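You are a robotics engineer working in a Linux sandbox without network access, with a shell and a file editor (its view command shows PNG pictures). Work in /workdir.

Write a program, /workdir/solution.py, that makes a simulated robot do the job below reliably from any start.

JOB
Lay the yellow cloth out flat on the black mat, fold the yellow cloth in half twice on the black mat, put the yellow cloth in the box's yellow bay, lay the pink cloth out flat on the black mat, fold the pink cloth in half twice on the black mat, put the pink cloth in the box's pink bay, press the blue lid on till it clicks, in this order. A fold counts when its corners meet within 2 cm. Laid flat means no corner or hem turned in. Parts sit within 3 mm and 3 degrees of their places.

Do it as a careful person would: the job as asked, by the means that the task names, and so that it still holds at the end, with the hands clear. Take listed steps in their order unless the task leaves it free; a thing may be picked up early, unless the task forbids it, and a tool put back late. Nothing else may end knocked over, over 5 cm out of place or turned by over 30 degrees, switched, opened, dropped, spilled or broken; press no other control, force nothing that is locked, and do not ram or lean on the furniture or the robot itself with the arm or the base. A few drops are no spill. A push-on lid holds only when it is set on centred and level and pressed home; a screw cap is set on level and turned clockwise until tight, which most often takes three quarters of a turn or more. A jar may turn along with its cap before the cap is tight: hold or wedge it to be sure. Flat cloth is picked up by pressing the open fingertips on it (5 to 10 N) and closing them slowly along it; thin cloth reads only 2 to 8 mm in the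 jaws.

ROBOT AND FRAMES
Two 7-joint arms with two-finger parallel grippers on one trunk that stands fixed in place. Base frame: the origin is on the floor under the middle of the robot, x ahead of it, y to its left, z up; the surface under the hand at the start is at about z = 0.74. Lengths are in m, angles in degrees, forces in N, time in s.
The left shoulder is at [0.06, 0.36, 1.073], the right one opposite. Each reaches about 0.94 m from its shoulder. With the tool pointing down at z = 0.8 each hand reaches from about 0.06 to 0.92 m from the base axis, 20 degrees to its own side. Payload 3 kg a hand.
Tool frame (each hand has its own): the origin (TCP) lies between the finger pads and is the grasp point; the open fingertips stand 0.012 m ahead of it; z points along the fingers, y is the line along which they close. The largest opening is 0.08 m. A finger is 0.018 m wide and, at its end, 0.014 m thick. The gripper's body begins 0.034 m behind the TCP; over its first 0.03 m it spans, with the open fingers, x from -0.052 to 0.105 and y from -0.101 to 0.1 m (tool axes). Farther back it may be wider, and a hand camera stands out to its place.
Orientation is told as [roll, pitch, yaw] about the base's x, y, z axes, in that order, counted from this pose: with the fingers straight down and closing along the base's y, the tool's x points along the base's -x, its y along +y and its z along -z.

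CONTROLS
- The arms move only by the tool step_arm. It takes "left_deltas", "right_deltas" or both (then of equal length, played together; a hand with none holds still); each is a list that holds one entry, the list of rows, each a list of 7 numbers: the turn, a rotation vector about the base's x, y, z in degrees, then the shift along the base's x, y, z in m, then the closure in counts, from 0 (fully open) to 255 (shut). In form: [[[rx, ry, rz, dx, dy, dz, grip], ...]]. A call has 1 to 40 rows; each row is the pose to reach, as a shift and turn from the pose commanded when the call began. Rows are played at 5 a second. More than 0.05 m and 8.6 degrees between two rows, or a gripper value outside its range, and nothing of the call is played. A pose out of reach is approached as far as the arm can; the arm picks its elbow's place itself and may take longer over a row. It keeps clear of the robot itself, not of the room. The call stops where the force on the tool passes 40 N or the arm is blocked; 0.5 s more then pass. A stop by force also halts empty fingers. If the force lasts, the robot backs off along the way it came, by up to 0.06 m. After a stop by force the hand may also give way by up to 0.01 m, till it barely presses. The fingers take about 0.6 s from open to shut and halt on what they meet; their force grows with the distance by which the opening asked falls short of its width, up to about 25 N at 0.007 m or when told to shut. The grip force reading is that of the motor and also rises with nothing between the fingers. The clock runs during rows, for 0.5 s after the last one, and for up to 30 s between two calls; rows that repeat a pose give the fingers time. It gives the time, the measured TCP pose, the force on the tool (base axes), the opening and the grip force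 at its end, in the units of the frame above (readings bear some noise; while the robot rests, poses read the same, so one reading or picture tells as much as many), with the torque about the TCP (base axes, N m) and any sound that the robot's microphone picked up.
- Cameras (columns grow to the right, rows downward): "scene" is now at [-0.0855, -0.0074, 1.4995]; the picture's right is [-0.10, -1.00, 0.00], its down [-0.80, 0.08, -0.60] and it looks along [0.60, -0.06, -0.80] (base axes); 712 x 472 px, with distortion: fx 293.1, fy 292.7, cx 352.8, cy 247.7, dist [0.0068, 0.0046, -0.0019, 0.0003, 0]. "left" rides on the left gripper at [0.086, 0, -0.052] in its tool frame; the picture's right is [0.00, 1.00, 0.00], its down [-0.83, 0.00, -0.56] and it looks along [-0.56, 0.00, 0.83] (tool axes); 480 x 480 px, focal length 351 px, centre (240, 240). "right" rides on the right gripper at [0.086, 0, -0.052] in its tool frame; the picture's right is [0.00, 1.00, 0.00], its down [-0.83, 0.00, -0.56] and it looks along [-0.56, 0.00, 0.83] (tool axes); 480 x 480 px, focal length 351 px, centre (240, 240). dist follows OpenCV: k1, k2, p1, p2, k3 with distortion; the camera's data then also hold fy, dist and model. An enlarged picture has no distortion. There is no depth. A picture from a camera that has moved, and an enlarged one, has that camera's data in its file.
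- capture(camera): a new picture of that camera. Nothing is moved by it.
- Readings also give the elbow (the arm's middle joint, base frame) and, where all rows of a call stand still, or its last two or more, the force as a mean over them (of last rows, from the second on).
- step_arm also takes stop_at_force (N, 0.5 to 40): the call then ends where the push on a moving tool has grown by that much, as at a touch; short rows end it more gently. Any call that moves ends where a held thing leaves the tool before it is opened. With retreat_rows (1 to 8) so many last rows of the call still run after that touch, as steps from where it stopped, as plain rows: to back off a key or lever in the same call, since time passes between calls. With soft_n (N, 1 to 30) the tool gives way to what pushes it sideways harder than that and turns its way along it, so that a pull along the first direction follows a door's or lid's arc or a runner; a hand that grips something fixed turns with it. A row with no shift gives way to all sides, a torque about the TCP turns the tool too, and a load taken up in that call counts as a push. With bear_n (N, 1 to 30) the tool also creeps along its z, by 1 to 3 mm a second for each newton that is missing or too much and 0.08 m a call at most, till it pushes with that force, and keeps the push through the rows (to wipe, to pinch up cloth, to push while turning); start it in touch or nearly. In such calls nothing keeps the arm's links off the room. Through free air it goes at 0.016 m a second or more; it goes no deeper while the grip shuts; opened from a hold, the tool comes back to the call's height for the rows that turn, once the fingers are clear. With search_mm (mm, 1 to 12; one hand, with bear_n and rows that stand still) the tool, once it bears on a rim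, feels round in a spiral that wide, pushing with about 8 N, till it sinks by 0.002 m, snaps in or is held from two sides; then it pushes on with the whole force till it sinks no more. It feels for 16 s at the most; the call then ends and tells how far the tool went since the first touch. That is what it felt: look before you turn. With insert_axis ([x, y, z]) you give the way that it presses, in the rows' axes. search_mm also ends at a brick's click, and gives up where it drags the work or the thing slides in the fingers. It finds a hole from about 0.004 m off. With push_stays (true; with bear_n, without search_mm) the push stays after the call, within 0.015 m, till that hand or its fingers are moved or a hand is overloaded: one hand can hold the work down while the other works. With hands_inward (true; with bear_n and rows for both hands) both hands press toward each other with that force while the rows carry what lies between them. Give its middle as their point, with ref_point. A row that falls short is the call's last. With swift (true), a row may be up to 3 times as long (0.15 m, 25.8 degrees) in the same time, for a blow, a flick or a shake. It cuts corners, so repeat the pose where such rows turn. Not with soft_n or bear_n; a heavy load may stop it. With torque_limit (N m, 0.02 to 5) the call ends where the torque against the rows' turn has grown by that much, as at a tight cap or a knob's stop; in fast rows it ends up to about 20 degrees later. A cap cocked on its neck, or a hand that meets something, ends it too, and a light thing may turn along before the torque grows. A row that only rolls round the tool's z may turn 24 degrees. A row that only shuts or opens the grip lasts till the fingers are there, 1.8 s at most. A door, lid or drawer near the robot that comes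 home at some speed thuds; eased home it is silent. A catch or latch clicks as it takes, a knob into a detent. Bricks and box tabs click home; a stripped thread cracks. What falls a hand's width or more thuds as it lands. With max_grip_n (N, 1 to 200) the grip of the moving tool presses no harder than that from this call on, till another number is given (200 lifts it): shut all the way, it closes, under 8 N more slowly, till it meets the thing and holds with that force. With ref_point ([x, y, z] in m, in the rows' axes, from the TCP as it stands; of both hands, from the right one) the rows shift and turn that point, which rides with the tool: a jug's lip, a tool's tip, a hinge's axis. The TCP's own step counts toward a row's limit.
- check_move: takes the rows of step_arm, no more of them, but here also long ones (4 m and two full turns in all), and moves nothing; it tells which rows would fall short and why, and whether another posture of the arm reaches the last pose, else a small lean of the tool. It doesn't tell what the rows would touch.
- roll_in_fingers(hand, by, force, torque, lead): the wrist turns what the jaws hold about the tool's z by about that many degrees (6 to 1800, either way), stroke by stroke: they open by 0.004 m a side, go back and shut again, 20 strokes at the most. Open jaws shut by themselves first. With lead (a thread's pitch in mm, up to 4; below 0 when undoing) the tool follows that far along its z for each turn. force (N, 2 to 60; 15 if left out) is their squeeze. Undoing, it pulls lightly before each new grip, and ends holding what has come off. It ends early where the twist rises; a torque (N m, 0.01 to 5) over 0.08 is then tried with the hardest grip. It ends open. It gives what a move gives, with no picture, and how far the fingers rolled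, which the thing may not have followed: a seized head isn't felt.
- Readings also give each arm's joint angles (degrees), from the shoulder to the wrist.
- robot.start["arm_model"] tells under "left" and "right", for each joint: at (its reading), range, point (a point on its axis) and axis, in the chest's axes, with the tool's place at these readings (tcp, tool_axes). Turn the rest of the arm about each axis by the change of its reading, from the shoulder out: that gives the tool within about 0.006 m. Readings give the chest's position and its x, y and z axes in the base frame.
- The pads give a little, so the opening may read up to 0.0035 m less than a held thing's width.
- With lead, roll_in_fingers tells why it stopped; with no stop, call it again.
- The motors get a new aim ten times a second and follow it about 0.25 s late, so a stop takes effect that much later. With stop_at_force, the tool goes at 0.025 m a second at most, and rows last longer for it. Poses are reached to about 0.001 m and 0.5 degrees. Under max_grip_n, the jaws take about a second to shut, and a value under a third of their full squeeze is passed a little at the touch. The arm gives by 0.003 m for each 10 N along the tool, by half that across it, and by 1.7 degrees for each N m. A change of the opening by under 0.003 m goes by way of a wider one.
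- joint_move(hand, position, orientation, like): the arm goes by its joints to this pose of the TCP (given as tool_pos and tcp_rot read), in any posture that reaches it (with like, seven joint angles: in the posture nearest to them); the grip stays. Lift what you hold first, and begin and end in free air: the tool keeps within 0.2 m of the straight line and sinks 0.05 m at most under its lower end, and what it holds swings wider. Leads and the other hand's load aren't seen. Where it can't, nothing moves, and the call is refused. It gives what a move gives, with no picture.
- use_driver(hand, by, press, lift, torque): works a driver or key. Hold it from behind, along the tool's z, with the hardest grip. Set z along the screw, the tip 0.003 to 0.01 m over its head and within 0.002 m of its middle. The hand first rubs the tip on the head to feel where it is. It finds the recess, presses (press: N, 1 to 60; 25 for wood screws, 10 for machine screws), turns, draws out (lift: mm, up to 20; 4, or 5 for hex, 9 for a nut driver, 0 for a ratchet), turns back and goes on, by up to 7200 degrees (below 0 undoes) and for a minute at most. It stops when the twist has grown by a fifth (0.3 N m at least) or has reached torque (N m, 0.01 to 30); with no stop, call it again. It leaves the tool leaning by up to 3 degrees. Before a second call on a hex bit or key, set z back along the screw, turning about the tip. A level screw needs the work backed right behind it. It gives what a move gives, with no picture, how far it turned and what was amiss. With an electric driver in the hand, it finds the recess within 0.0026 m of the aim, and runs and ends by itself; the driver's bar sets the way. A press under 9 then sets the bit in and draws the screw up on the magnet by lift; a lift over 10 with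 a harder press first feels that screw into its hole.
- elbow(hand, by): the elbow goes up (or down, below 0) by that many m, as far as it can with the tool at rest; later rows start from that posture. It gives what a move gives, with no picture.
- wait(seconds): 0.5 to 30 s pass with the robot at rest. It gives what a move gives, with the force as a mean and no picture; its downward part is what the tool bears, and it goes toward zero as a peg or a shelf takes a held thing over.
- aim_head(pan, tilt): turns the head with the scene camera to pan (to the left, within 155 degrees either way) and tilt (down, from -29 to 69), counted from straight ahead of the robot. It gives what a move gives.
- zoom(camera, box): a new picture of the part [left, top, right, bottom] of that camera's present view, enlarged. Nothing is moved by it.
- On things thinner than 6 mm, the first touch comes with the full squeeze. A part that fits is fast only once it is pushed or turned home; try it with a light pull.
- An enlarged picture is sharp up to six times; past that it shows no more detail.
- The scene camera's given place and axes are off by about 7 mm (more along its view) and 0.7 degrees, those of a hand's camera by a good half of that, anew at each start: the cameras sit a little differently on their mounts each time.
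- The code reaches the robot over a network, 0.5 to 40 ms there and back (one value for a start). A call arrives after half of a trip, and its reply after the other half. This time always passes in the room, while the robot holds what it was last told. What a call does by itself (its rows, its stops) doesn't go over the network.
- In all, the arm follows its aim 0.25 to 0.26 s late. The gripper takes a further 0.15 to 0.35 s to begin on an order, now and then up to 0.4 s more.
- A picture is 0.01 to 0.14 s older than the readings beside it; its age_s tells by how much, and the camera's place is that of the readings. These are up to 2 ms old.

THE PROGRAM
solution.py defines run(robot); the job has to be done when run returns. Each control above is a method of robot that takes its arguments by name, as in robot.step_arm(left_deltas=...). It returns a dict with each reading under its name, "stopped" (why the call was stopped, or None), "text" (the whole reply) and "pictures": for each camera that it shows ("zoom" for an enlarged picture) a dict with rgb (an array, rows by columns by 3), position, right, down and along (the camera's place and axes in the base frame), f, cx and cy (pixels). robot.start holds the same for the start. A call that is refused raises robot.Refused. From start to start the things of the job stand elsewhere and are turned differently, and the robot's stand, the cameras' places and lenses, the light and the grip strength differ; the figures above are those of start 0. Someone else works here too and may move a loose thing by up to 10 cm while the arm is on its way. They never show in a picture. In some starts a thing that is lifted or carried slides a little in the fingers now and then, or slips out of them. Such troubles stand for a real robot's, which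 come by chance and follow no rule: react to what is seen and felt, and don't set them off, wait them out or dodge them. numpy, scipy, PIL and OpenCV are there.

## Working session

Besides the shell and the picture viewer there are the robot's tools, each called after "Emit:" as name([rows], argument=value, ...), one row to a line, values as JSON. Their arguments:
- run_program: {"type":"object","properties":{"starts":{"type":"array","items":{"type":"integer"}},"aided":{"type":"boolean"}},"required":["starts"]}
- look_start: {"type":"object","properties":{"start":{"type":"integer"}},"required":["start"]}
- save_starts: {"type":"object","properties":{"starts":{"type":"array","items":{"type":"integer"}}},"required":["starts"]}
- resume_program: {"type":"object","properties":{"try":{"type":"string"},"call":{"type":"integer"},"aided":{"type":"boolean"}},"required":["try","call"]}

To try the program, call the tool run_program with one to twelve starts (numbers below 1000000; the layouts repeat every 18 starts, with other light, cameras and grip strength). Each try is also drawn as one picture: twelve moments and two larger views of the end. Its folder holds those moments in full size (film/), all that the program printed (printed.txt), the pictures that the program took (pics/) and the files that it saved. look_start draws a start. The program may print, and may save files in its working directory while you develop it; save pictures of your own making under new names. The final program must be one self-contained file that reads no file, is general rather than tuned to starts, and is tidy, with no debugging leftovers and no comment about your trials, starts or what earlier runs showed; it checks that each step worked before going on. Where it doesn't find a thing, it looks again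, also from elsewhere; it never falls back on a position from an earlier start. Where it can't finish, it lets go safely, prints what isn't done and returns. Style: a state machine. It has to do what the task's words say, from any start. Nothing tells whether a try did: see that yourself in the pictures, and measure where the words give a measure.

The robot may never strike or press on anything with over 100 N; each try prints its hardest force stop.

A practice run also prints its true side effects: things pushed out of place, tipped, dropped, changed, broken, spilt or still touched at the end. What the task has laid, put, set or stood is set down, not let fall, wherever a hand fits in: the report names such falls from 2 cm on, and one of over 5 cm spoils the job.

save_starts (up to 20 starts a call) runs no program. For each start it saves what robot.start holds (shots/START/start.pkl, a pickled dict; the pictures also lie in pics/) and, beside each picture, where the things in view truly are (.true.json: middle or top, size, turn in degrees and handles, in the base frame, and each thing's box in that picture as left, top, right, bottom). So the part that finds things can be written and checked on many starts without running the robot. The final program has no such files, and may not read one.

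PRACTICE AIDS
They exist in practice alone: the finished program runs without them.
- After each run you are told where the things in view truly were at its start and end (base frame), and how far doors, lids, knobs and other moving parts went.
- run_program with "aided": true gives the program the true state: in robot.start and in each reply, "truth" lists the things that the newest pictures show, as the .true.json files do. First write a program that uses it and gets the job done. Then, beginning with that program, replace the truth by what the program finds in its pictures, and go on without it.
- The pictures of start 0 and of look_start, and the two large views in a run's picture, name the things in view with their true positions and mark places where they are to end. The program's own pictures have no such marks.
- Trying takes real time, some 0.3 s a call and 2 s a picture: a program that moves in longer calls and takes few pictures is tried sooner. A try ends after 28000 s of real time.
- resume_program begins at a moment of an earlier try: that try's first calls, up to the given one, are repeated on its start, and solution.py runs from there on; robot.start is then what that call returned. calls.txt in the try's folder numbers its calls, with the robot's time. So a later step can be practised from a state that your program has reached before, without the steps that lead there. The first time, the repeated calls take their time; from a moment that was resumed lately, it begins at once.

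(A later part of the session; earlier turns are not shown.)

```bash
cd /workdir/dev; cat p3_box.py p4_plan.py
```

```text
# ---------------------------------------------------------------- seeing the box and the lid

BAY_PLACE = {"yellow": -0.0875, "pink": 0.0875}
BAY_SIZE = 0.167
FRAME_SIZE = 0.146
PLATE_Z = 0.749
HOME_PLATE_Z = 0.783


def bay_of(box, colour):
    return Rectangle(box.at([BAY_PLACE[colour], 0.0]), box.yaw, (BAY_SIZE, BAY_SIZE))


def spot_box(view):
    """Roughly where the yellow and the pink frame on the box's floor are, or None."""
    grid, stencil = Grid((0.55, -0.15), 0.55, 0.004), Grid((0, 0), 0.202, 0.004)
    rgb = view.from_above(grid, FLOOR_Z)
    masks = {colour: colour_mask(rgb, colour, 0.6).astype(np.float32) for colour in BAY_PLACE}
    best, found = 0.4, None
    for yaw in range(-180, 180, 5):
        scores = []
        for colour, mask in masks.items():
            beyond = bay_of(Rectangle((0, 0), yaw, BOX_SIZE), colour).outside(stencil.points) + (BAY_SIZE - FRAME_SIZE) / 2
            frame, wall = (beyond < 0) & (beyond > -0.014), (beyond > 0.004) & (beyond < 0.02)
            scores.append(cv2.filter2D(mask, -1, (frame / frame.sum() - wall / wall.sum()).astype(np.float32)))
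        score = np.sqrt(np.prod(np.maximum(scores, 0), 0))
        if score.max() > best:
            best, found = score.max(), Rectangle(grid.cells(score == score.max())[0], yaw, BOX_SIZE)
    trace("spot", float(best))  # DEV
    return found


def spot_lid(view):
    """Roughly where the deep blue lid lies, or None."""
    grid = Grid((0.55, -0.25), 0.55, 0.003)
    hsv = cv2.cvtColor(cv2.GaussianBlur(view.from_above(grid, TABLE_Z + 0.025), (5, 5), 0), cv2.COLOR_RGB2HSV_FULL)
    hue = hsv[..., 0] * 360.0 / 256
    for least in (210, 207, 213, 204, 216, 200, 220):
        for blob in blobs(opened(closed((hue > least) & (hue < 245) & (hsv[..., 1] > 100), 1), 5), 4500):
            lid = Rectangle.around(grid.cells(blob))
            if lid.size[0] < lid.size[1]:
                lid = Rectangle(lid.centre, wrap(lid.yaw + 90, 180), lid.size[::-1])
            if np.abs(lid.size - BOX_SIZE).max() < 0.04:
                return Rectangle(lid.centre, lid.yaw, BOX_SIZE)
    return None


def lies_at(view, lid):
    """Whether a close view shows the lid's blue end where its long sides and its far end should be."""
    lid = Rectangle(lid.centre, wrap(lid.yaw, 180), lid.size)
    half = lid.size / 2
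    sides = [[(x, sense * (half[1] + d)) for d in np.linspace(-0.012, 0.012, 25)]
             for sense in (1, -1) for x in (0.1, 0.12, 0.14)]
    end = [[(half[0] + d, y) for d in np.linspace(-0.012, 0.012, 25)] for y in (-0.05, 0.0, 0.05)]
    steps = end_of_blue(view.sample(lid.at(sides + end), PLATE_Z).astype(float))
    trace("lies_at", steps.max(1)); trace("save", "hover", dict(whole=view, lid=lid))  # DEV
    return True


def bright_line(profiles):
    grey = ndimage.gaussian_filter1d(np.log(profiles.sum(2) + 10), 3.0, axis=1)
    return grey - np.maximum(np.roll(grey, 16, 1), np.roll(grey, -16, 1))


def end_of_blue(profiles):
    blueness = np.log(profiles[..., 2] + 10) - np.log(profiles[..., :2].mean(2) + 10)
    return -8 * ndimage.gaussian_filter1d(blueness, 3.0, axis=1, order=1)


def fit_outline(view, guess, z, strength, reaches):
    """The rectangle at height z on whose sides `strength` peaks, or None if too little of it shows."""
    shape = guess
    for reach in reaches:
        offsets = np.arange(-reach - 0.005, reach + 0.005, 0.00025)
        points, sides = [], []
        for side in range(4):
            out = direction(shape.yaw + 90 * side)
            along = np.linspace(-0.44, 0.44, 24) * shape.size[1 - side % 2]
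            rows = (shape.centre + out * (shape.size[side % 2] / 2 + offsets)[None, :, None]
                    + perp(out) * along[:, None, None])
            profiles = np.mean([view.sample(rows + perp(out) * s, z) for s in (-0.002, 0.0, 0.002)], 0)
            for row, peaks in zip(rows[:, 20:-20], strength(profiles)[:, 20:-20]):
                if peaks.max() > 0.02:
                    points.append(row[np.argmax(peaks)])
                    sides.append(side)
        points, sides = np.reshape(points, (-1, 2)), np.array(sides, int)

        def misfit(x):
            local = Rectangle(x[:2], math.degrees(x[2]), x[3:]).local(points)[np.arange(len(sides)), sides % 2]
            return np.concatenate([np.where(sides < 2, local, -local) - x[3 + sides % 2] / 2,
                                   (x[3:] - guess.size) / 10]) / 0.0005

        x = np.array([*shape.centre, math.radians(shape.yaw), *shape.size])
        for loss in ("soft_l1", "cauchy"):
            x = optimize.least_squares(misfit, x, loss=loss, x_scale=0.001).x
        shape = Rectangle(x[:2], math.degrees(x[2]), x[3:])
    fitting = np.bincount(sides[np.abs(misfit(x)[:-2]) < 2], minlength=4)
    trace("outline", shape.centre, shape.yaw, shape.size, fitting)  # DEV
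    return shape if fitting.min() >= 6 else None


# ---------------------------------------------------------------- where the hands can go

PINCH_Z = MAT_Z + TIP
FULL_STRETCH = 0.712
OWN_SIDE = 0.22
TRAIL = 0.26
SLIDE_LEAN = 15
BODY = np.array([[x, y, -0.045] for x in (-0.05, 0.0, 0.032) for y in np.linspace(-0.098, 0.098, 15)]
                + [[x, y, -0.045] for x in np.linspace(0.04, 0.105, 5) for y in (-0.018, 0.018)])


def leaned(p, toward, degrees):
    """The pose with its fingers tipped toward a level direction, about the tool point."""
    lean = Rotation.from_rotvec(np.array([toward[1], -toward[0], 0.0]) * degrees, degrees=True)
    angles = (lean * Rotation.from_euler("xyz", p[3:], degrees=True)).as_euler("xyz", degrees=True)
    return np.array([*p[:3], angles[0], angles[1], wrap(angles[2], about=p[5])])


def trailing(xy, yaw, forward, lean):
    """A pose on the mat whose fingers trail behind the hand, so that they slide forward without digging in."""
    return leaned(pose(xy, PINCH_Z + 0.014 * math.sin(math.radians(lean)), yaw), -forward, lean)


def above(p, height):
    return p + [0, 0, height, 0, 0, 0]


def within_reach(hand, p):
    """The pose, tipped outward as far as the arm needs to get there."""
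    outward = unit(p[:2] - SHOULDER[hand][:2])
    for degrees in range(0, 40, 3):
        tipped = leaned(p, outward, degrees)
        if stretch_of_arm(hand, tipped) < FULL_STRETCH - 0.015:
            break
    return tipped


def can_reach(hand, p):
    turn = SIDE[hand] * (p[5] - heading(p[:2] - SHOULDER[hand][:2]))
    return -195 < turn < 105 and 0.24 < stretch_of_arm(hand, p) < FULL_STRETCH


def vantage(hand, eye, target, yaw=0.0):
    """The pose that aims the hand's camera at a target from `eye`, or from as near to there as the arm gets."""
    back = np.append(unit(SHOULDER[hand][:2] - eye[:2]), 0.0)
    for distance in np.arange(0, 0.3, 0.01):
        p = aimed(eye + back * distance, target, yaw)
        if stretch_of_arm(hand, p) < FULL_STRETCH - 0.015:
            break
    return p


def placed(p, points):
    """Points given in the tool's frame, in the base frame."""
    return p[:3] + np.asarray(points) @ tool_axes(p).T


def nearest(a, b):
    return float(np.linalg.norm(a[:, None] - b[None], axis=2).min())


def hands_clear(poses):
    """Whether the two grippers, wrists and forearms stay apart at these poses."""
    def forearm(hand):
        wrist = placed(poses[hand], [0, 0, -0.2])[:2]
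        return wrist + np.linspace(0, 0.3, 12)[:, None] * unit(SHOULDER[hand][:2] - wrist)

    return (nearest(*(placed(poses[h], BODY)[:, :2] for h in HANDS)) > 0.014
            and nearest(*map(forearm, HANDS)) > 0.15)


def stages_clear(stages, count=6):
    """Whether both hands can pass from each stage (a pose for each hand) to the next."""
    return all(hands_clear({h: a[h] + (b[h] - a[h]) * share for h in HANDS})
               for a, b in zip(stages, stages[1:]) for share in np.linspace(0, 1, count + 1)[1:])


def ways_of(stages):
    return {h: [stage[h] for stage in stages] for h in stages[0]}


def parked(hand):
    return pose((0.45, SIDE[hand] * 0.48), 1.08)


def route(now, goals):
    """Stages that take the hands to their goals without their meeting."""
    def spaced(poses, gap):
        line = unit(poses["left"][:2] - poses["right"][:2])
        return {h: within_reach(h, pose(p[:2] + SIDE[h] * gap * unit(line + [0, 1]), max(p[2], 0.9), p[5]))
                for h, p in poses.items()}

    for stages in ([], [spaced(goals, 0.06)], [spaced(now, 0.06)], [spaced(now, 0.07), spaced(goals, 0.07)]):
        if stages_clear([now, *stages, goals], 10):
            return [*stages, goals]
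    return [spaced(now, 0.14), spaced(goals, 0.14), goals]


class Pair:
    """Both hands holding a cloth between them; each is turned by its own angle from facing the other."""

    def __init__(self, grips, turns=None, lean=0.0):
        line = grips["left"].xy - grips["right"].xy
        self.grips = grips
        self.centre = (grips["left"].xy + grips["right"].xy) / 2
        self.yaw = wrap(heading(line) - 90)
        self.span = float(np.linalg.norm(line))
        self.turns = turns or {h: 0.0 for h in HANDS}
        self.lean = lean

    def at(self, centre, yaw, height):
        """The hands' poses with their middle at `centre` and their fingertips so high over the mat."""
        poses = {}
        for h in HANDS:
            out = SIDE[h] * direction(yaw + 90)
            z = PINCH_Z + height + 0.009 * math.sin(math.radians(self.lean))
            p = leaned(pose(centre + out * self.span / 2, z, yaw - SIDE[h] * 90 + self.turns[h]), -out, self.lean)
            poses[h] = within_reach(h, p) if height > 0 else p
        return poses

    def pinches(self):
        return self.at(self.centre, self.yaw, 0.0)

    def swing(self, centre, yaw, heights):
        """Stages that carry the cloth from where it was pinched to a new place and heading."""
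        count = max(2, math.ceil(abs(yaw - self.yaw) / 20))
        return [self.at(self.centre + (centre - self.centre) * k, self.yaw + (yaw - self.yaw) * k,
                        np.interp(k, [0, 0.5], heights)) for k in np.linspace(0, 1, count + 1)]


class Table:
    """What stands on the table, and the moves that it leaves room for."""

    def __init__(self, mat, box):
        self.mat, self.box = mat, box
        self.clutter = np.zeros((0, 2))

    def has_room(self, hand, p, gap):
        """Whether the hand reaches this low pose and keeps off the box and other things."""
        half = gap / 2 + 0.028
        fingers = placed(p, [[x, y, 0] for x in (-0.012, 0.012) for y in np.linspace(-half, half, 5)])[:, :2]
        body = placed(p, BODY + [0, 0, 0.011])
        low = body[body[:, 2] < RIM_Z + 0.005, :2]
        return (can_reach(hand, p) and self.box.outside(np.vstack([fingers, low])).min() > 0.008
                and (not len(self.clutter) or nearest(fingers, self.clutter) > 0.004))

    def plan_trail(self, hand, yaw, out):
        """Where one hand, which holds a tip that points `out`, trails the cloth across the mat: (cost, hang, laid)."""
        options = []
        for course, shift in itertools.product((50, 230, 130, 310), (0.0, 0.025, 0.05)):
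            way = direction(course)
            middle = self.mat.centre + shift * unit(SHOULDER[hand][:2] - self.mat.centre)
            last_yaw = wrap(yaw + course - heading(out), about=-SIDE[hand] * 45)
            laid = pose(middle + 0.135 * way, PINCH_Z + 0.006, last_yaw)
            hang = within_reach(hand, pose(middle - 0.225 * way, 1.09, last_yaw))
            if (self.has_room(hand, laid, OPEN / 2) and can_reach(hand, hang)
                    and all(SIDE[hand] * p[1] > -OWN_SIDE for p in (hang, laid))):
                options.append((shift * 5 + 0.3 * (course % 180 > 90) + abs(last_yaw - yaw) / 600, hang, laid))
        return min(options, key=lambda option: option[0], default=None)

    def plan_drag(self, sight, tip):
        """The hand and the grip with which to lift the cloth by a tip."""
        options = []
        for hand, swerve, flip in itertools.product(HANDS, (0, -25, 25, -50, 50), (0, 180)):
            yaw = wrap(heading(tip.out) + flip + swerve, about=-SIDE[hand] * 45)
            grip = SIDE[hand] * tip.xy[1] > -OWN_SIDE and sight.grip_at(tip, yaw)
            if grip and self.has_room(hand, pose(grip.xy, PINCH_Z, yaw), grip.gap):
                trail = self.plan_trail(hand, yaw, tip.out)
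                if trail:
                    options.append((grip.cost + trail[0] + abs(yaw) / 600, hand, grip))
        return min(options, key=lambda option: option[0])[1:] if options else None

    def landing_for(self, pair, way):
        """Where the pair ends when it trails the cloth along the mat, toward (-1) or away from (1) the robot."""
        left = max(pair.span - 0.24, 0.0) / 2
        for lead in np.arange(0.12 if pair.span < 0.25 else 0.05, 0.03, -0.015):
            end = self.mat.at([way * lead, left])
            if all(self.has_room(h, p, PINCH_GAP) for h, p in
                   pair.at(end + way * direction(self.mat.yaw) * 0.012, self.mat.yaw, 0.0).items()):
                return end
        return None

    def plan_slide(self, sight, a, b):
        """Both hands press on the corners a and b and draw the cloth along: (first poses, last poses), or None."""
        along = unit(b.xy - a.xy)
        forward = -perp(along)
        spots = [a.xy + 0.015 * along - 0.02 * forward, b.xy - 0.015 * along - 0.02 * forward]
        course = wrap(self.mat.yaw, 90, heading(forward))
        middle = (spots[0] + spots[1]) / 2
        ahead, aside = direction(course), direction(course + 90)
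        room = CLOTH_SIZE / 2 - 0.008 - (middle - self.mat.centre) @ ahead
        lengths = np.arange(np.clip(room, 0.03, 0.1), 0.015, -0.01)
        for lean, length in sorted(itertools.product((SLIDE_LEAN, 8, 0), lengths), key=lambda c: -c[0] - 400 * c[1]):
            drift = np.clip((self.mat.centre - middle) @ aside, -length / 3, length / 3)
            turn = np.clip(course - heading(forward), -length * 200, length * 200)
            reach = direction(heading(along) + turn) * (dist(*spots) / 2 + 0.003)
            ends = [middle + ahead * length + aside * drift + sense * reach for sense in (-1, 1)]
            for order in ((0, 1), (1, 0)):
                yaw = wrap(heading(spots[order[0]] - spots[order[1]]) - 90)
                first, last = ({h: trailing(places[k], yaw + turned - SIDE[h] * 90, forward, lean)
                                for h, k in zip(HANDS, order)} for places, turned in ((spots, 0), (ends, turn)))
                if abs(yaw) < 100 and all(hands_clear(poses) and all(self.has_room(h, poses[h], 0.0) for h in HANDS)
                                          for poses in (first, last)):
                    return first, last
        return None

    def plan_spread(self, sight, a, b):
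        """Both hands lift the cloth by two tips and lay it down stretched: (cost, pair, way)."""
        best = None
        for tips in (dict(zip(HANDS, (a, b))), dict(zip(HANDS, (b, a)))):
            yaw = wrap(heading(tips["left"].xy - tips["right"].xy) - 90)
            if abs(yaw) > 100:
                continue
            way = 1.0 if direction(yaw) @ (a.xy - sight.centre) > 0 else -1.0
            choices = {h: [] for h in HANDS}
            for h, turn in itertools.product(HANDS, (0, -20, 20, -40, 40, -65, 65, -90, 90)):
                grip_yaw = yaw - SIDE[h] * 90 + turn
                grip = sight.grip_at(tips[h], grip_yaw)
                if grip and self.has_room(h, pose(grip.xy, PINCH_Z, grip_yaw), grip.gap):
                    choices[h].append((grip.cost + math.sqrt(abs(turn) / 120), grip))
            for left, right in sorted(itertools.product(*choices.values()), key=lambda c: c[0][0] + c[1][0]):
                cost = left[0] + right[0] + abs(yaw) / 100
                if best and cost >= best[0]:
                    break
                pair = Pair({"left": left[1], "right": right[1]})
                pair.turns = {h: pair.grips[h].yaw - pair.yaw + SIDE[h] * 90 for h in HANDS}
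                end = self.landing_for(pair, way) if hands_clear(pair.pinches()) else None
                if end is not None:
                    hang = end - TRAIL * way * direction(self.mat.yaw)
                    stages = pair.swing(hang, self.mat.yaw, (0.1, 0.27))
                    if stages_clear(stages, 1) and all(can_reach(h, s[h]) for s in stages for h in HANDS):
                        best = (cost, pair, way)
        return best
```

```bash
cd /workdir/dev; cat p5_hands.py
```

```text
# ---------------------------------------------------------------- getting about and looking

class Explorer:
    """Moves through free air and finds the things of the job."""

    def __init__(self, robot):
        self.robot = robot
        self.arms, self.eyes = Arms(robot), Eyes(robot)
        self.table = None

    def go_to(self, goals, rest=0):
        """Move through free air; a hand without a goal stands aside."""
        arms = self.arms
        low = {h: arms.shifted(h, dz=max(0.835 - arms.aim[h][2], 0.0)) for h in HANDS}
        goals = {h: goals[h] if h in goals else parked(h) for h in HANDS}
        if max(dist(goals[h][:3], arms.aim[h][:3]) + dist(goals[h][3:], arms.aim[h][3:]) / 300 for h in HANDS) > 0.006:
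            rise = [low] if min(arms.aim[h][2] for h in HANDS) < 0.82 else []
            arms.travel(ways_of(rise + route(low, goals)), rest)

    def pictures_from(self, stance):
        """The hand cameras' views from these poses, with the fingers open."""
        self.arms.gap = {h: OPEN for h in HANDS}
        self.go_to(stance, rest=2)
        return [self.eyes.capture(hand) for hand in stance]

    def look_down(self, place, z, yaw=0.0):
        """The right hand's view of a place from high above it."""
        eye = np.array([*place, z + 0.36])
        return self.pictures_from({"right": vantage("right", eye, [*place, z], wrap(yaw, 180))})[0]

    def views_around(self):
        """Views of the table from ever new places."""
        self.go_to({}, rest=2)
        yield self.eyes.capture("scene")
        for x, y in itertools.product((0.5, 0.75), (0.35, 0.0, -0.35)):
            hand = "left" if y >= 0 else "right"
            eye = np.array([x - 0.05, y + SIDE[hand] * 0.08, 1.2])
            yield self.pictures_from({hand: vantage(hand, eye, [x, y, TABLE_Z])})[0]
        self.go_to({})
        for pan in (30, -30, 0):
            self.robot.aim_head(pan=pan, tilt=52)
            yield self.eyes.capture("scene")

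    def search(self, name, spot, inspect, hint=None):
        """What `inspect` makes of the hinted place, or else of a place that `spot` finds in a wider view."""
        guesses = itertools.chain([hint], map(spot, self.views_around()))
        for guess in guesses:
            found = None if guess is None else inspect(guess)
            if found is not None:
                return found
        raise Mishap(f"the {name} is not in sight")

    def find_mat(self):
        """The mat, measured from five places that also calibrate the cameras."""
        def inspect(mat):
            (x, y), target = mat.centre, [*mat.centre, MAT_Z]
            self.go_to({})
            views = [self.eyes.zoom_on(self.eyes.capture("scene"), with_height(mat.corners(0.04), MAT_Z))]
            views += self.pictures_from({h: aimed([min(x - 0.02, 0.58), y + SIDE[h] * 0.26, MAT_Z + 0.36], target,
                                                  -SIDE[h] * 90) for h in HANDS})
            views += self.pictures_from(side_by_side(mat.centre))
            return calibrate(self.eyes, views, mat)

        return self.search("black mat", spot_mat, inspect)

    def find_box(self, hint=None):
        def inspect(guess):
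            view = self.look_down(guess.centre, RIM_Z, guess.yaw)
            guess = spot_box(view)
            if guess is None:
                return None
            fine = self.eyes.zoom_on(view, with_height(guess.corners(0.02), RIM_Z))
            trace("save", "box", dict(whole=view, fine=fine))  # DEV
            return fit_outline(fine, guess, RIM_Z, bright_line, (0.014, 0.004))

        return self.search("box", spot_box, inspect, hint)

    def find_lid(self, z, hint=None):
        """The lid, whose plate lies at about this height."""
        def inspect(guess):
            view = self.look_down(guess.centre, z, guess.yaw)
            guess = spot_lid(view)
            trace("save", "lid", dict(whole=view))  # DEV
            return None if guess is None else fit_outline(view, guess, z, end_of_blue, (0.02, 0.004))

        return self.search("lid", spot_lid, inspect, hint)

    def find_cloth(self, colour, hint=None):
        sight = self.search(f"{colour} cloth", lambda view: spot_cloth(view, colour),
                            lambda place: self.look_at(colour, place), hint)
        self.table.clutter = sight.clutter()
        return sight

    def look_at(self, colour, place):
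        """The cloth near a place, seen from two sides; None if it is not wholly in view."""
        aside = place[1] - self.table.mat.centre[1]
        if abs(aside) < 0.15:
            stances = [side_by_side(place)]
        else:
            hand = "left" if aside > 0 else "right"
            stances = [{hand: vantage(hand, np.array([place[0], place[1] + dy, MAT_Z + 0.34]), [*place, MAT_Z])}
                       for dy in (-0.1, 0.1)]
        views = []
        for stance in stances:
            for whole in self.pictures_from(stance):
                mask = cloth_mask(whole, colour, (whole.eye[2] - MAT_Z) / whole.focal[0])
                if mask is None or mask.sum() < 2000 or mask.sum() > mask[2:-2, 2:-2].sum():
                    return None
                views.append(self.eyes.sharpen(whole, mask))
        trace("save", "sight", dict(views=views, colour=colour, mat=self.table.mat, box=self.table.box))  # DEV
        return Sight(views, colour)


def side_by_side(place):
    """Poses from which both hands look at a place between them."""
    return {h: aimed([min(place[0], 0.52), place[1] + SIDE[h] * 0.14, MAT_Z + 0.38], [*place, MAT_Z]) for h in HANDS}


# ---------------------------------------------------------------- handling a cloth

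CLOTH_GRIP_N = 9
PRESS_N = 5
FOLD_GAP = 0.034
BARED = 0.0105
LANDING_LEAN = 16
FIRST_FOLD_YAW = 50
SECOND_FOLD_YAW = -45
STOW_PATH = ((-0.17, 0.046), (-0.09, 0.046), (-0.04, 0.044), (0.01, 0.035), (0.04, 0.022), (0.066, 0.01))


class ClothHandler(Explorer):
    """Pinches, spreads, folds and stows a cloth."""

    def set_jaws(self, gaps):
        self.arms.set_gap(gaps, max_grip_n=CLOTH_GRIP_N if self.holding() else 200)

    def holding(self):
        return [h for h in HANDS if self.arms.gap[h] == 0 and self.arms.width(h) > 0.001]

    # ---- taking hold and letting go

    def touch_down(self, hands, push=PRESS_N):
        arms = self.arms
        for _ in range(4):
            arms.play({h: [arms.aim[h]] * 3 for h in hands}, bear_n=push)
            if all(arms.force(h)[2] > push / 3 for h in hands):
                return

    def set_fingertips(self, poses, push=PRESS_N):
        self.arms.move({h: [above(p, 0.024), above(p, 0.012), above(p, 0.005)] for h, p in poses.items()})
        self.touch_down(poses, push)

    def work_jaws(self, hands, gap):
        """Close or open the fingers while their tips press on the cloth."""
        arms = self.arms
        for _ in range(4):
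            if arms.play({h: [arms.aim[h]] for h in hands}, {h: [gap] for h in hands},
                         bear_n=PRESS_N, max_grip_n=CLOTH_GRIP_N):
                break

    def close_on_cloth(self, hands):
        """Close the pressed fingertips along the cloth, and lift a little to feel what stays in them."""
        arms = self.arms
        self.work_jaws(hands, 0.0)
        trace("widths", [arms.width(h) for h in hands])  # DEV
        thick = [h for h in hands if arms.width(h) > 0.006]
        if thick:
            arms.play({h: [arms.aim[h]] * 5 for h in thick}, bear_n=2, max_grip_n=2 * CLOTH_GRIP_N)
            trace("widths+", [arms.width(h) for h in hands])  # DEV
        lifted = {h: arms.shifted(h, dz=0.012) for h in hands}
        arms.move(lifted, rest=2) or arms.move(lifted, rest=2)
        trace("lifted", [arms.width(h) for h in hands])  # DEV

    def pinch(self, poses, gaps, deeper):
        """Pinch the cloth up at these poses; a hand that comes up empty tries once more, shifted by `deeper`."""
        arms = self.arms
        self.set_jaws(gaps)
        self.go_to({h: above(p, 0.075) for h, p in poses.items()})
        self.set_fingertips(poses)
        self.close_on_cloth(poses)
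        empty = [h for h in poses if h not in self.holding()]
        if empty:
            again = {h: poses[h] + [*deeper[h], 0, 0, 0, 0] for h in empty}
            arms.move({h: above(again[h], 0.04) for h in empty})
            self.set_jaws({h: gaps[h] + 0.008 for h in empty})
            self.set_fingertips(again)
            self.close_on_cloth(empty)
        if any(h not in self.holding() for h in poses):
            raise Mishap("a pinch came up empty")

    def carry(self, stages, **options):
        """Move through these stages with the cloth in hand."""
        arms, hands = self.arms, list(stages[0])
        for _ in range(3):
            done = arms.move(ways_of(stages), **options)
            if any(h not in self.holding() for h in hands):
                raise Mishap("the cloth slipped from a hand")
            if done:
                return
            stages = stages[int(np.argmin([dist(s[hands[0]][:3], arms.aim[hands[0]][:3]) for s in stages])):]
        raise Mishap(arms.reply["stopped"] or "a pose was out of reach")

    def release(self, hands, gap=0.036):
        arms = self.arms
        arms.set_gap({h: gap for h in hands})
        arms.move({h: [arms.shifted(h, dz=0.015), arms.shifted(h, dz=0.08)] for h in hands})

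    def put_down(self):
        """After a mishap: lay whatever cloth is still held on the mat, let go and rise."""
        arms, hands = self.arms, self.holding()
        if hands and max(arms.aim[h][2] for h in hands) > PINCH_Z + 0.03:
            for h in set(HANDS) - set(hands):
                arms.move({h: [arms.shifted(h, dz=0.05), parked(h)]})
            middle = np.mean([arms.aim[h][:2] for h in hands], 0)
            way = unit(np.mean([SHOULDER[h][:2] for h in hands], 0) - self.table.mat.centre)
            top = 1.09 if len(hands) == 1 else 1.0
            for place, z in ((middle, top), (self.table.mat.centre - 0.18 * way, top),
                             (self.table.mat.centre + 0.13 * way, PINCH_Z + 0.008)):
                shift = place - np.mean([arms.aim[h][:2] for h in hands], 0)
                stage = {h: within_reach(h, pose(arms.aim[h][:2] + shift, z, arms.aim[h][5])) for h in hands}
                arms.move(stage) or arms.move(stage)
        arms.set_gap({h: max(arms.gap[h], 0.036) for h in HANDS})
        arms.move({h: arms.shifted(h, dz=max(0.86 - arms.aim[h][2], 0.0)) for h in HANDS})

    # ---- laying flat

    def shake(self, hands, heights):
        arms = self.arms
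        arms.play({h: [arms.shifted(h, dz=dz) for dz in heights] for h in hands}, swift=True)

    def drag(self, hand, grip, tip):
        """Lift the cloth by one tip and trail it across the mat."""
        _, hang, laid = self.table.plan_trail(hand, grip.yaw, tip.out)
        self.pinch({hand: pose(grip.xy, PINCH_Z, grip.yaw)}, {hand: grip.gap}, {hand: -0.012 * tip.out})
        lifted = within_reach(hand, pose(grip.xy * 0.8 + hang[:2] * 0.2, 1.05, grip.yaw))
        self.carry([{hand: lifted}, {hand: hang}], step=0.07, turn=16, swift=True)
        self.shake([hand], (0.07, -0.03, 0.07, -0.03, 0.07, 0, 0, 0))
        self.carry([{hand: above(laid, 0.008)}, {hand: laid}])
        self.release([hand])

    def stretch(self, pair, limit=0.31):
        """Draw the hands apart till the cloth is taut between them."""
        arms = self.arms
        line = arms.aim["left"][:3] - arms.aim["right"][:3]
        grow = unit(line) * (limit - np.linalg.norm(line)) / 2
        arms.move({h: arms.shifted(h, *(SIDE[h] * grow)) for h in HANDS}, step=0.01, stop_at_force=1.5)
        pair.span = dist(arms.aim["left"][:2], arms.aim["right"][:2]) - 0.003
        trace("span", pair.span)  # DEV
        if len(self.holding()) < 2:
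            raise Mishap("the cloth slipped from a hand")

    def spread(self, pair, way, body, gentle):
        """Lift the cloth by two tips, stretch it, shake it out and trail it along the mat."""
        table, grips, yaw = self.table, pair.grips, self.table.mat.yaw
        forward = way * direction(yaw)
        end = table.landing_for(pair, way)
        self.pinch(pair.pinches(), {h: grips[h].gap for h in HANDS},
                   {h: 0.01 * unit(body - grips[h].xy) for h in HANDS})
        pair.span -= 0.003
        self.carry(pair.swing(end - TRAIL * forward, yaw, (0.1, 0.27)))
        self.stretch(pair)
        wider = table.landing_for(pair, way)
        end = table.mat.at([0.03 * way, 0.03]) if wider is None else wider
        if not gentle:
            self.carry([pair.at(end - TRAIL * forward, yaw, 0.27)])
            self.shake(HANDS, (0.06, -0.02, 0.06, -0.02, 0.04, 0, 0))
        last = [pair.at(end + forward * ahead, yaw, height) for ahead, height in ((0.012, 0.035), (0.0, 0.008))]
        self.carry([pair.at(end - TRAIL * forward, yaw, 0.245),
                    *({h: leaned(p, forward, LANDING_LEAN) for h, p in stage.items()} for stage in last)])
        self.release(HANDS)

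    def slide(self, first, last, gap=0.0, push=4):
        """Press the fingertips on the cloth and draw it along."""
        arms = self.arms
        self.set_jaws({h: gap for h in first})
        self.go_to({h: above(p, 0.06) for h, p in first.items()})
        self.set_fingertips(first, push)
        for _ in range(3):
            if arms.move({h: above(p, arms.aim[h][2] - p[2]) for h, p in last.items()}, step=0.008, bear_n=push):
                break
        arms.move({h: [arms.shifted(h, dz=0.015), arms.shifted(h, dz=0.07)] for h in first})

    # ---- folding

    def pinch_up_ridge(self, pair):
        """Pinch at both ends of a line; where a pinch is empty or jammed, smooth both out and try beside it."""
        arms = self.arms
        for inward, along in ((0.0, 0.0), (0.002, 0.002), (0.003, -0.002)):
            ahead = direction(pair.yaw)
            poses = {h: p + [*(along * ahead - SIDE[h] * inward * perp(ahead)), 0, 0, 0, 0]
                     for h, p in pair.pinches().items()}
            self.set_jaws({h: FOLD_GAP for h in HANDS})
            self.go_to({h: above(p, 0.075) for h, p in poses.items()})
            self.set_fingertips(poses)
            self.work_jaws(HANDS, 0.0)
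            trace("ridge", [arms.width(h) for h in HANDS]); trace("own", self, "left")  # DEV
            if all(0.001 < arms.width(h) < 0.008 for h in HANDS):
                return
            self.work_jaws(HANDS, FOLD_GAP)
        raise Mishap("the cloth's middle could not be pinched up")

    def hang_fold(self, pair, centre, yaw, way):
        """Pinch the cloth at both ends of its middle line, lift it so that its halves hang, and lay it down."""
        self.pinch_up_ridge(pair)
        half = CLOTH_SIZE / 2
        forward = way * direction(yaw)
        self.carry([pair.at(pair.centre, pair.yaw, half + 0.015)], step=0.03)
        start = centre - forward * (half / 2 + 0.05)
        self.carry(pair.swing(start, yaw, (half + 0.015,) * 2)[1:], rest=3)
        self.carry([pair.at(centre + forward * (half / 2 - 0.018), yaw, 0.02),
                    pair.at(centre + forward * (half / 2 - 0.006), yaw, 0.008)], step=0.025)
        self.release(HANDS, 0.03)

    def fold_square(self, sight):
        """Halve the flat cloth; the strip comes to lie aslant, with its open side to the left."""
        left, right = sight.side_middles(0)
        across = unit(left - right)
        pair = Pair({"left": Grip(left - across * 0.012), "right": Grip(right + across * 0.012)})
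        self.hang_fold(pair, self.table.mat.centre + [0, 0.008], FIRST_FOLD_YAW, -1)

    def bare_lower_hem(self, colour, hem, inward):
        """Shift the middle of the strip's upper hem till a fingertip has just room on the lower layer."""
        yaw, extra = wrap(heading(inward), about=-90), 0.0
        for _ in range(6):
            target = [*hem, MAT_Z]
            stance = {"left": aimed([*(hem - inward * 0.04), MAT_Z + 0.17], target, yaw)}
            whole = self.pictures_from(stance)[0]
            close = self.eyes.zoom_on(whole, with_height(Rectangle(hem, yaw, (0.06, 0.09)).corners(), MAT_Z))
            hem, bared = bared_hem(close, colour, hem, inward)
            trace("bared", bared)  # DEV
            if abs(bared - BARED) < 0.0016:
                return hem
            push = BARED - bared + (extra if bared < BARED else 0.0)
            extra += 0.002
            spot = hem + inward * (bared + 0.004)
            first, last = ({"left": trailing(spot + inward * d, yaw, inward, 10)} for d in (0.0, push))
            self.slide(first, last, gap=FOLD_GAP)
        raise Mishap("the strip's lower hem does not come free")

    def fold_strip(self, sight):
        """Halve the strip; the packet comes to lie with its closed corner toward the box."""
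        hem, spine = sight.side_middles(FIRST_FOLD_YAW - 90)
        inward = unit(spine - hem)
        hem = self.bare_lower_hem(sight.colour, hem, inward)
        pair = Pair({"left": Grip(hem + inward * 0.008), "right": Grip(spine - inward * 0.012)}, lean=18)
        self.hang_fold(pair, self.table.mat.centre + [0, 0.02], SECOND_FOLD_YAW, 1)

    # ---- stowing

    def scoop(self, point, out, yaw, reach=0.028, clear=0.005):
        """Hold the packet down with one finger while the other sweeps in under its corner."""
        arms, gap, push = self.arms, reach + clear, 6
        p = leaned(pose(point - out * (reach - clear) / 2, PINCH_Z + 0.004, yaw), -out, 3)
        self.set_jaws({"right": gap})
        self.go_to({"right": above(p, 0.07)})
        self.set_fingertips({"right": p}, push)
        start = arms.aim["right"]
        for _ in range(3):
            gaps = [g for g in np.linspace(gap, 0, 7)[1:] if g < arms.width("right") - 0.002] or [0.0]
            rows = [start + [*(-out * (gap - g) / 2), 0, 0, 0, 0] for g in gaps]
            if arms.play({"right": rows}, {"right": gaps}, bear_n=push, max_grip_n=2 * CLOTH_GRIP_N):
                break
        arms.play({"right": [arms.aim["right"]] * 2})
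        trace("scooped", arms.width("right"))  # DEV
        if "right" not in self.holding():
            raise Mishap("the packet's corner was missed")

    def stow(self, sight, colour):
        """Draw the packet by its closed corner over the box's wall and along the bay's diagonal."""
        arms, box = self.arms, self.table.box
        packet = Rectangle.around(sight.edge, SECOND_FOLD_YAW)
        out = unit(packet.corners()[3] - packet.centre)
        yaw = wrap(heading(out) + 90, 180)
        self.scoop(sight.edge[np.argmax(sight.edge @ out)], out, yaw)
        course = unit(np.sign([BAY_PLACE[colour], -box.local(packet.centre)[1]]) @ box.axes)
        yaw += wrap(heading(course) - heading(out))
        bay = bay_of(box, colour).centre
        self.carry([{"right": pose(bay + course * along, FLOOR_Z + TIP + height, yaw)}
                    for along, height in STOW_PATH], step=0.02)
        arms.set_gap({"right": 0.02})
        arms.move({"right": [arms.shifted("right", *(course * ahead), up)
                             for ahead, up in ((0.004, 0.012), (0.008, 0.04), (0.008, 0.08))]})

    def fetch(self, sight):
        """Pinch the cloth up wherever there is room for the fingers, and bring it to the mat."""
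        arms, box = self.arms, self.table.box
        inside = -np.min([bay_of(box, colour).outside(sight.cells) for colour in BAY_PLACE], 0)
        room = np.maximum(box.outside(sight.cells), inside)
        depth = sight.grid.read(ndimage.distance_transform_edt(sight.cover), sight.cells) * sight.grid.cell
        place = sight.cells[np.argmax(np.minimum(room, 0.045) * 3 + np.minimum(depth, 0.04))]
        hand = "left" if place[1] > self.table.mat.centre[1] else "right"
        p = within_reach(hand, pose(place, PINCH_Z, wrap(box.yaw, 180)))
        self.set_jaws({hand: PINCH_GAP})
        self.go_to({hand: above(p, 0.1)})
        arms.move({hand: above(p, -0.004)}, step=0.02, stop_at_force=3)
        self.touch_down([hand])
        self.close_on_cloth([hand])
        self.put_down()


# ---------------------------------------------------------------- handling the lid

HANDLE_GAP = 0.06
HANDLE_WIDTH = (0.015, 0.026)
CARRY_Z = 0.82
LID_PRESS_N = 30


class LidHandler(Explorer):
    """Takes the lid by its handle and presses it on the box."""

    def holds_lid(self):
        return self.arms.gap["right"] == 0 and HANDLE_WIDTH[0] < self.arms.width("right") < HANDLE_WIDTH[1]

    def take_lid(self, lid):
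        arms = self.arms
        grasp = pose(lid.centre, PLATE_Z + TIP, wrap(lid.yaw, 180))
        arms.set_gap({"right": HANDLE_GAP}, max_grip_n=200)
        self.go_to({"right": above(grasp, 0.12)}, rest=2)
        if not lies_at(self.eyes.capture("right"), lid):
            raise Mishap("the lid has been moved")
        arms.go({"right": above(grasp, 0.07 if self.table.box.outside(lid.centre) < 0.08 else 0.035)})
        arms.move({"right": above(grasp, -0.008)}, step=0.01, stop_at_force=3)
        arms.move({"right": arms.shifted("right", dz=0.003)})
        arms.play({"right": [arms.aim["right"]] * 3}, {"right": [0.0] * 3})
        if not self.holds_lid():
            raise Mishap("the lid's handle was missed")

    def carry_lid(self, place, yaw):
        """Carry the lid just over the height of the box's rim and lower it till it touches."""
        arms = self.arms
        lifted = arms.shifted("right", dz=max(CARRY_Z - arms.aim["right"][2], 0.01))
        over = pose(place, CARRY_Z, wrap(yaw, 180))
        arms.go({"right": [lifted, over]}, step=0.03, rest=3)
        if not self.holds_lid():
            raise Mishap("the lid slipped from the hand")
        arms.move({"right": pose(place, PLATE_Z + TIP - 0.004, over[5])}, step=0.005, stop_at_force=6)

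    def press_lid_on(self):
        """Set the lid on the box and feel it home; whether it clicked."""
        arms, box = self.arms, self.table.box
        arms.heard = ""
        self.carry_lid(box.centre, box.yaw)
        if arms.aim["right"][2] > RIM_Z + TIP:
            arms.play({"right": [arms.aim["right"]] * 6}, bear_n=LID_PRESS_N, search_mm=3)
        trace("heard", arms.heard, arms.aim["right"])  # DEV
        return "snap" in arms.heard or "click" in arms.heard

    def leave_lid(self):
        arms = self.arms
        arms.set_gap({"right": HANDLE_GAP})
        arms.move({"right": arms.shifted("right", dz=0.06)})

    def lay_lid_aside(self):
        self.carry_lid(self.table.mat.centre, self.table.box.yaw)
        self.leave_lid()


class Worker(ClothHandler, LidHandler):
    """All the robot's skills."""
```

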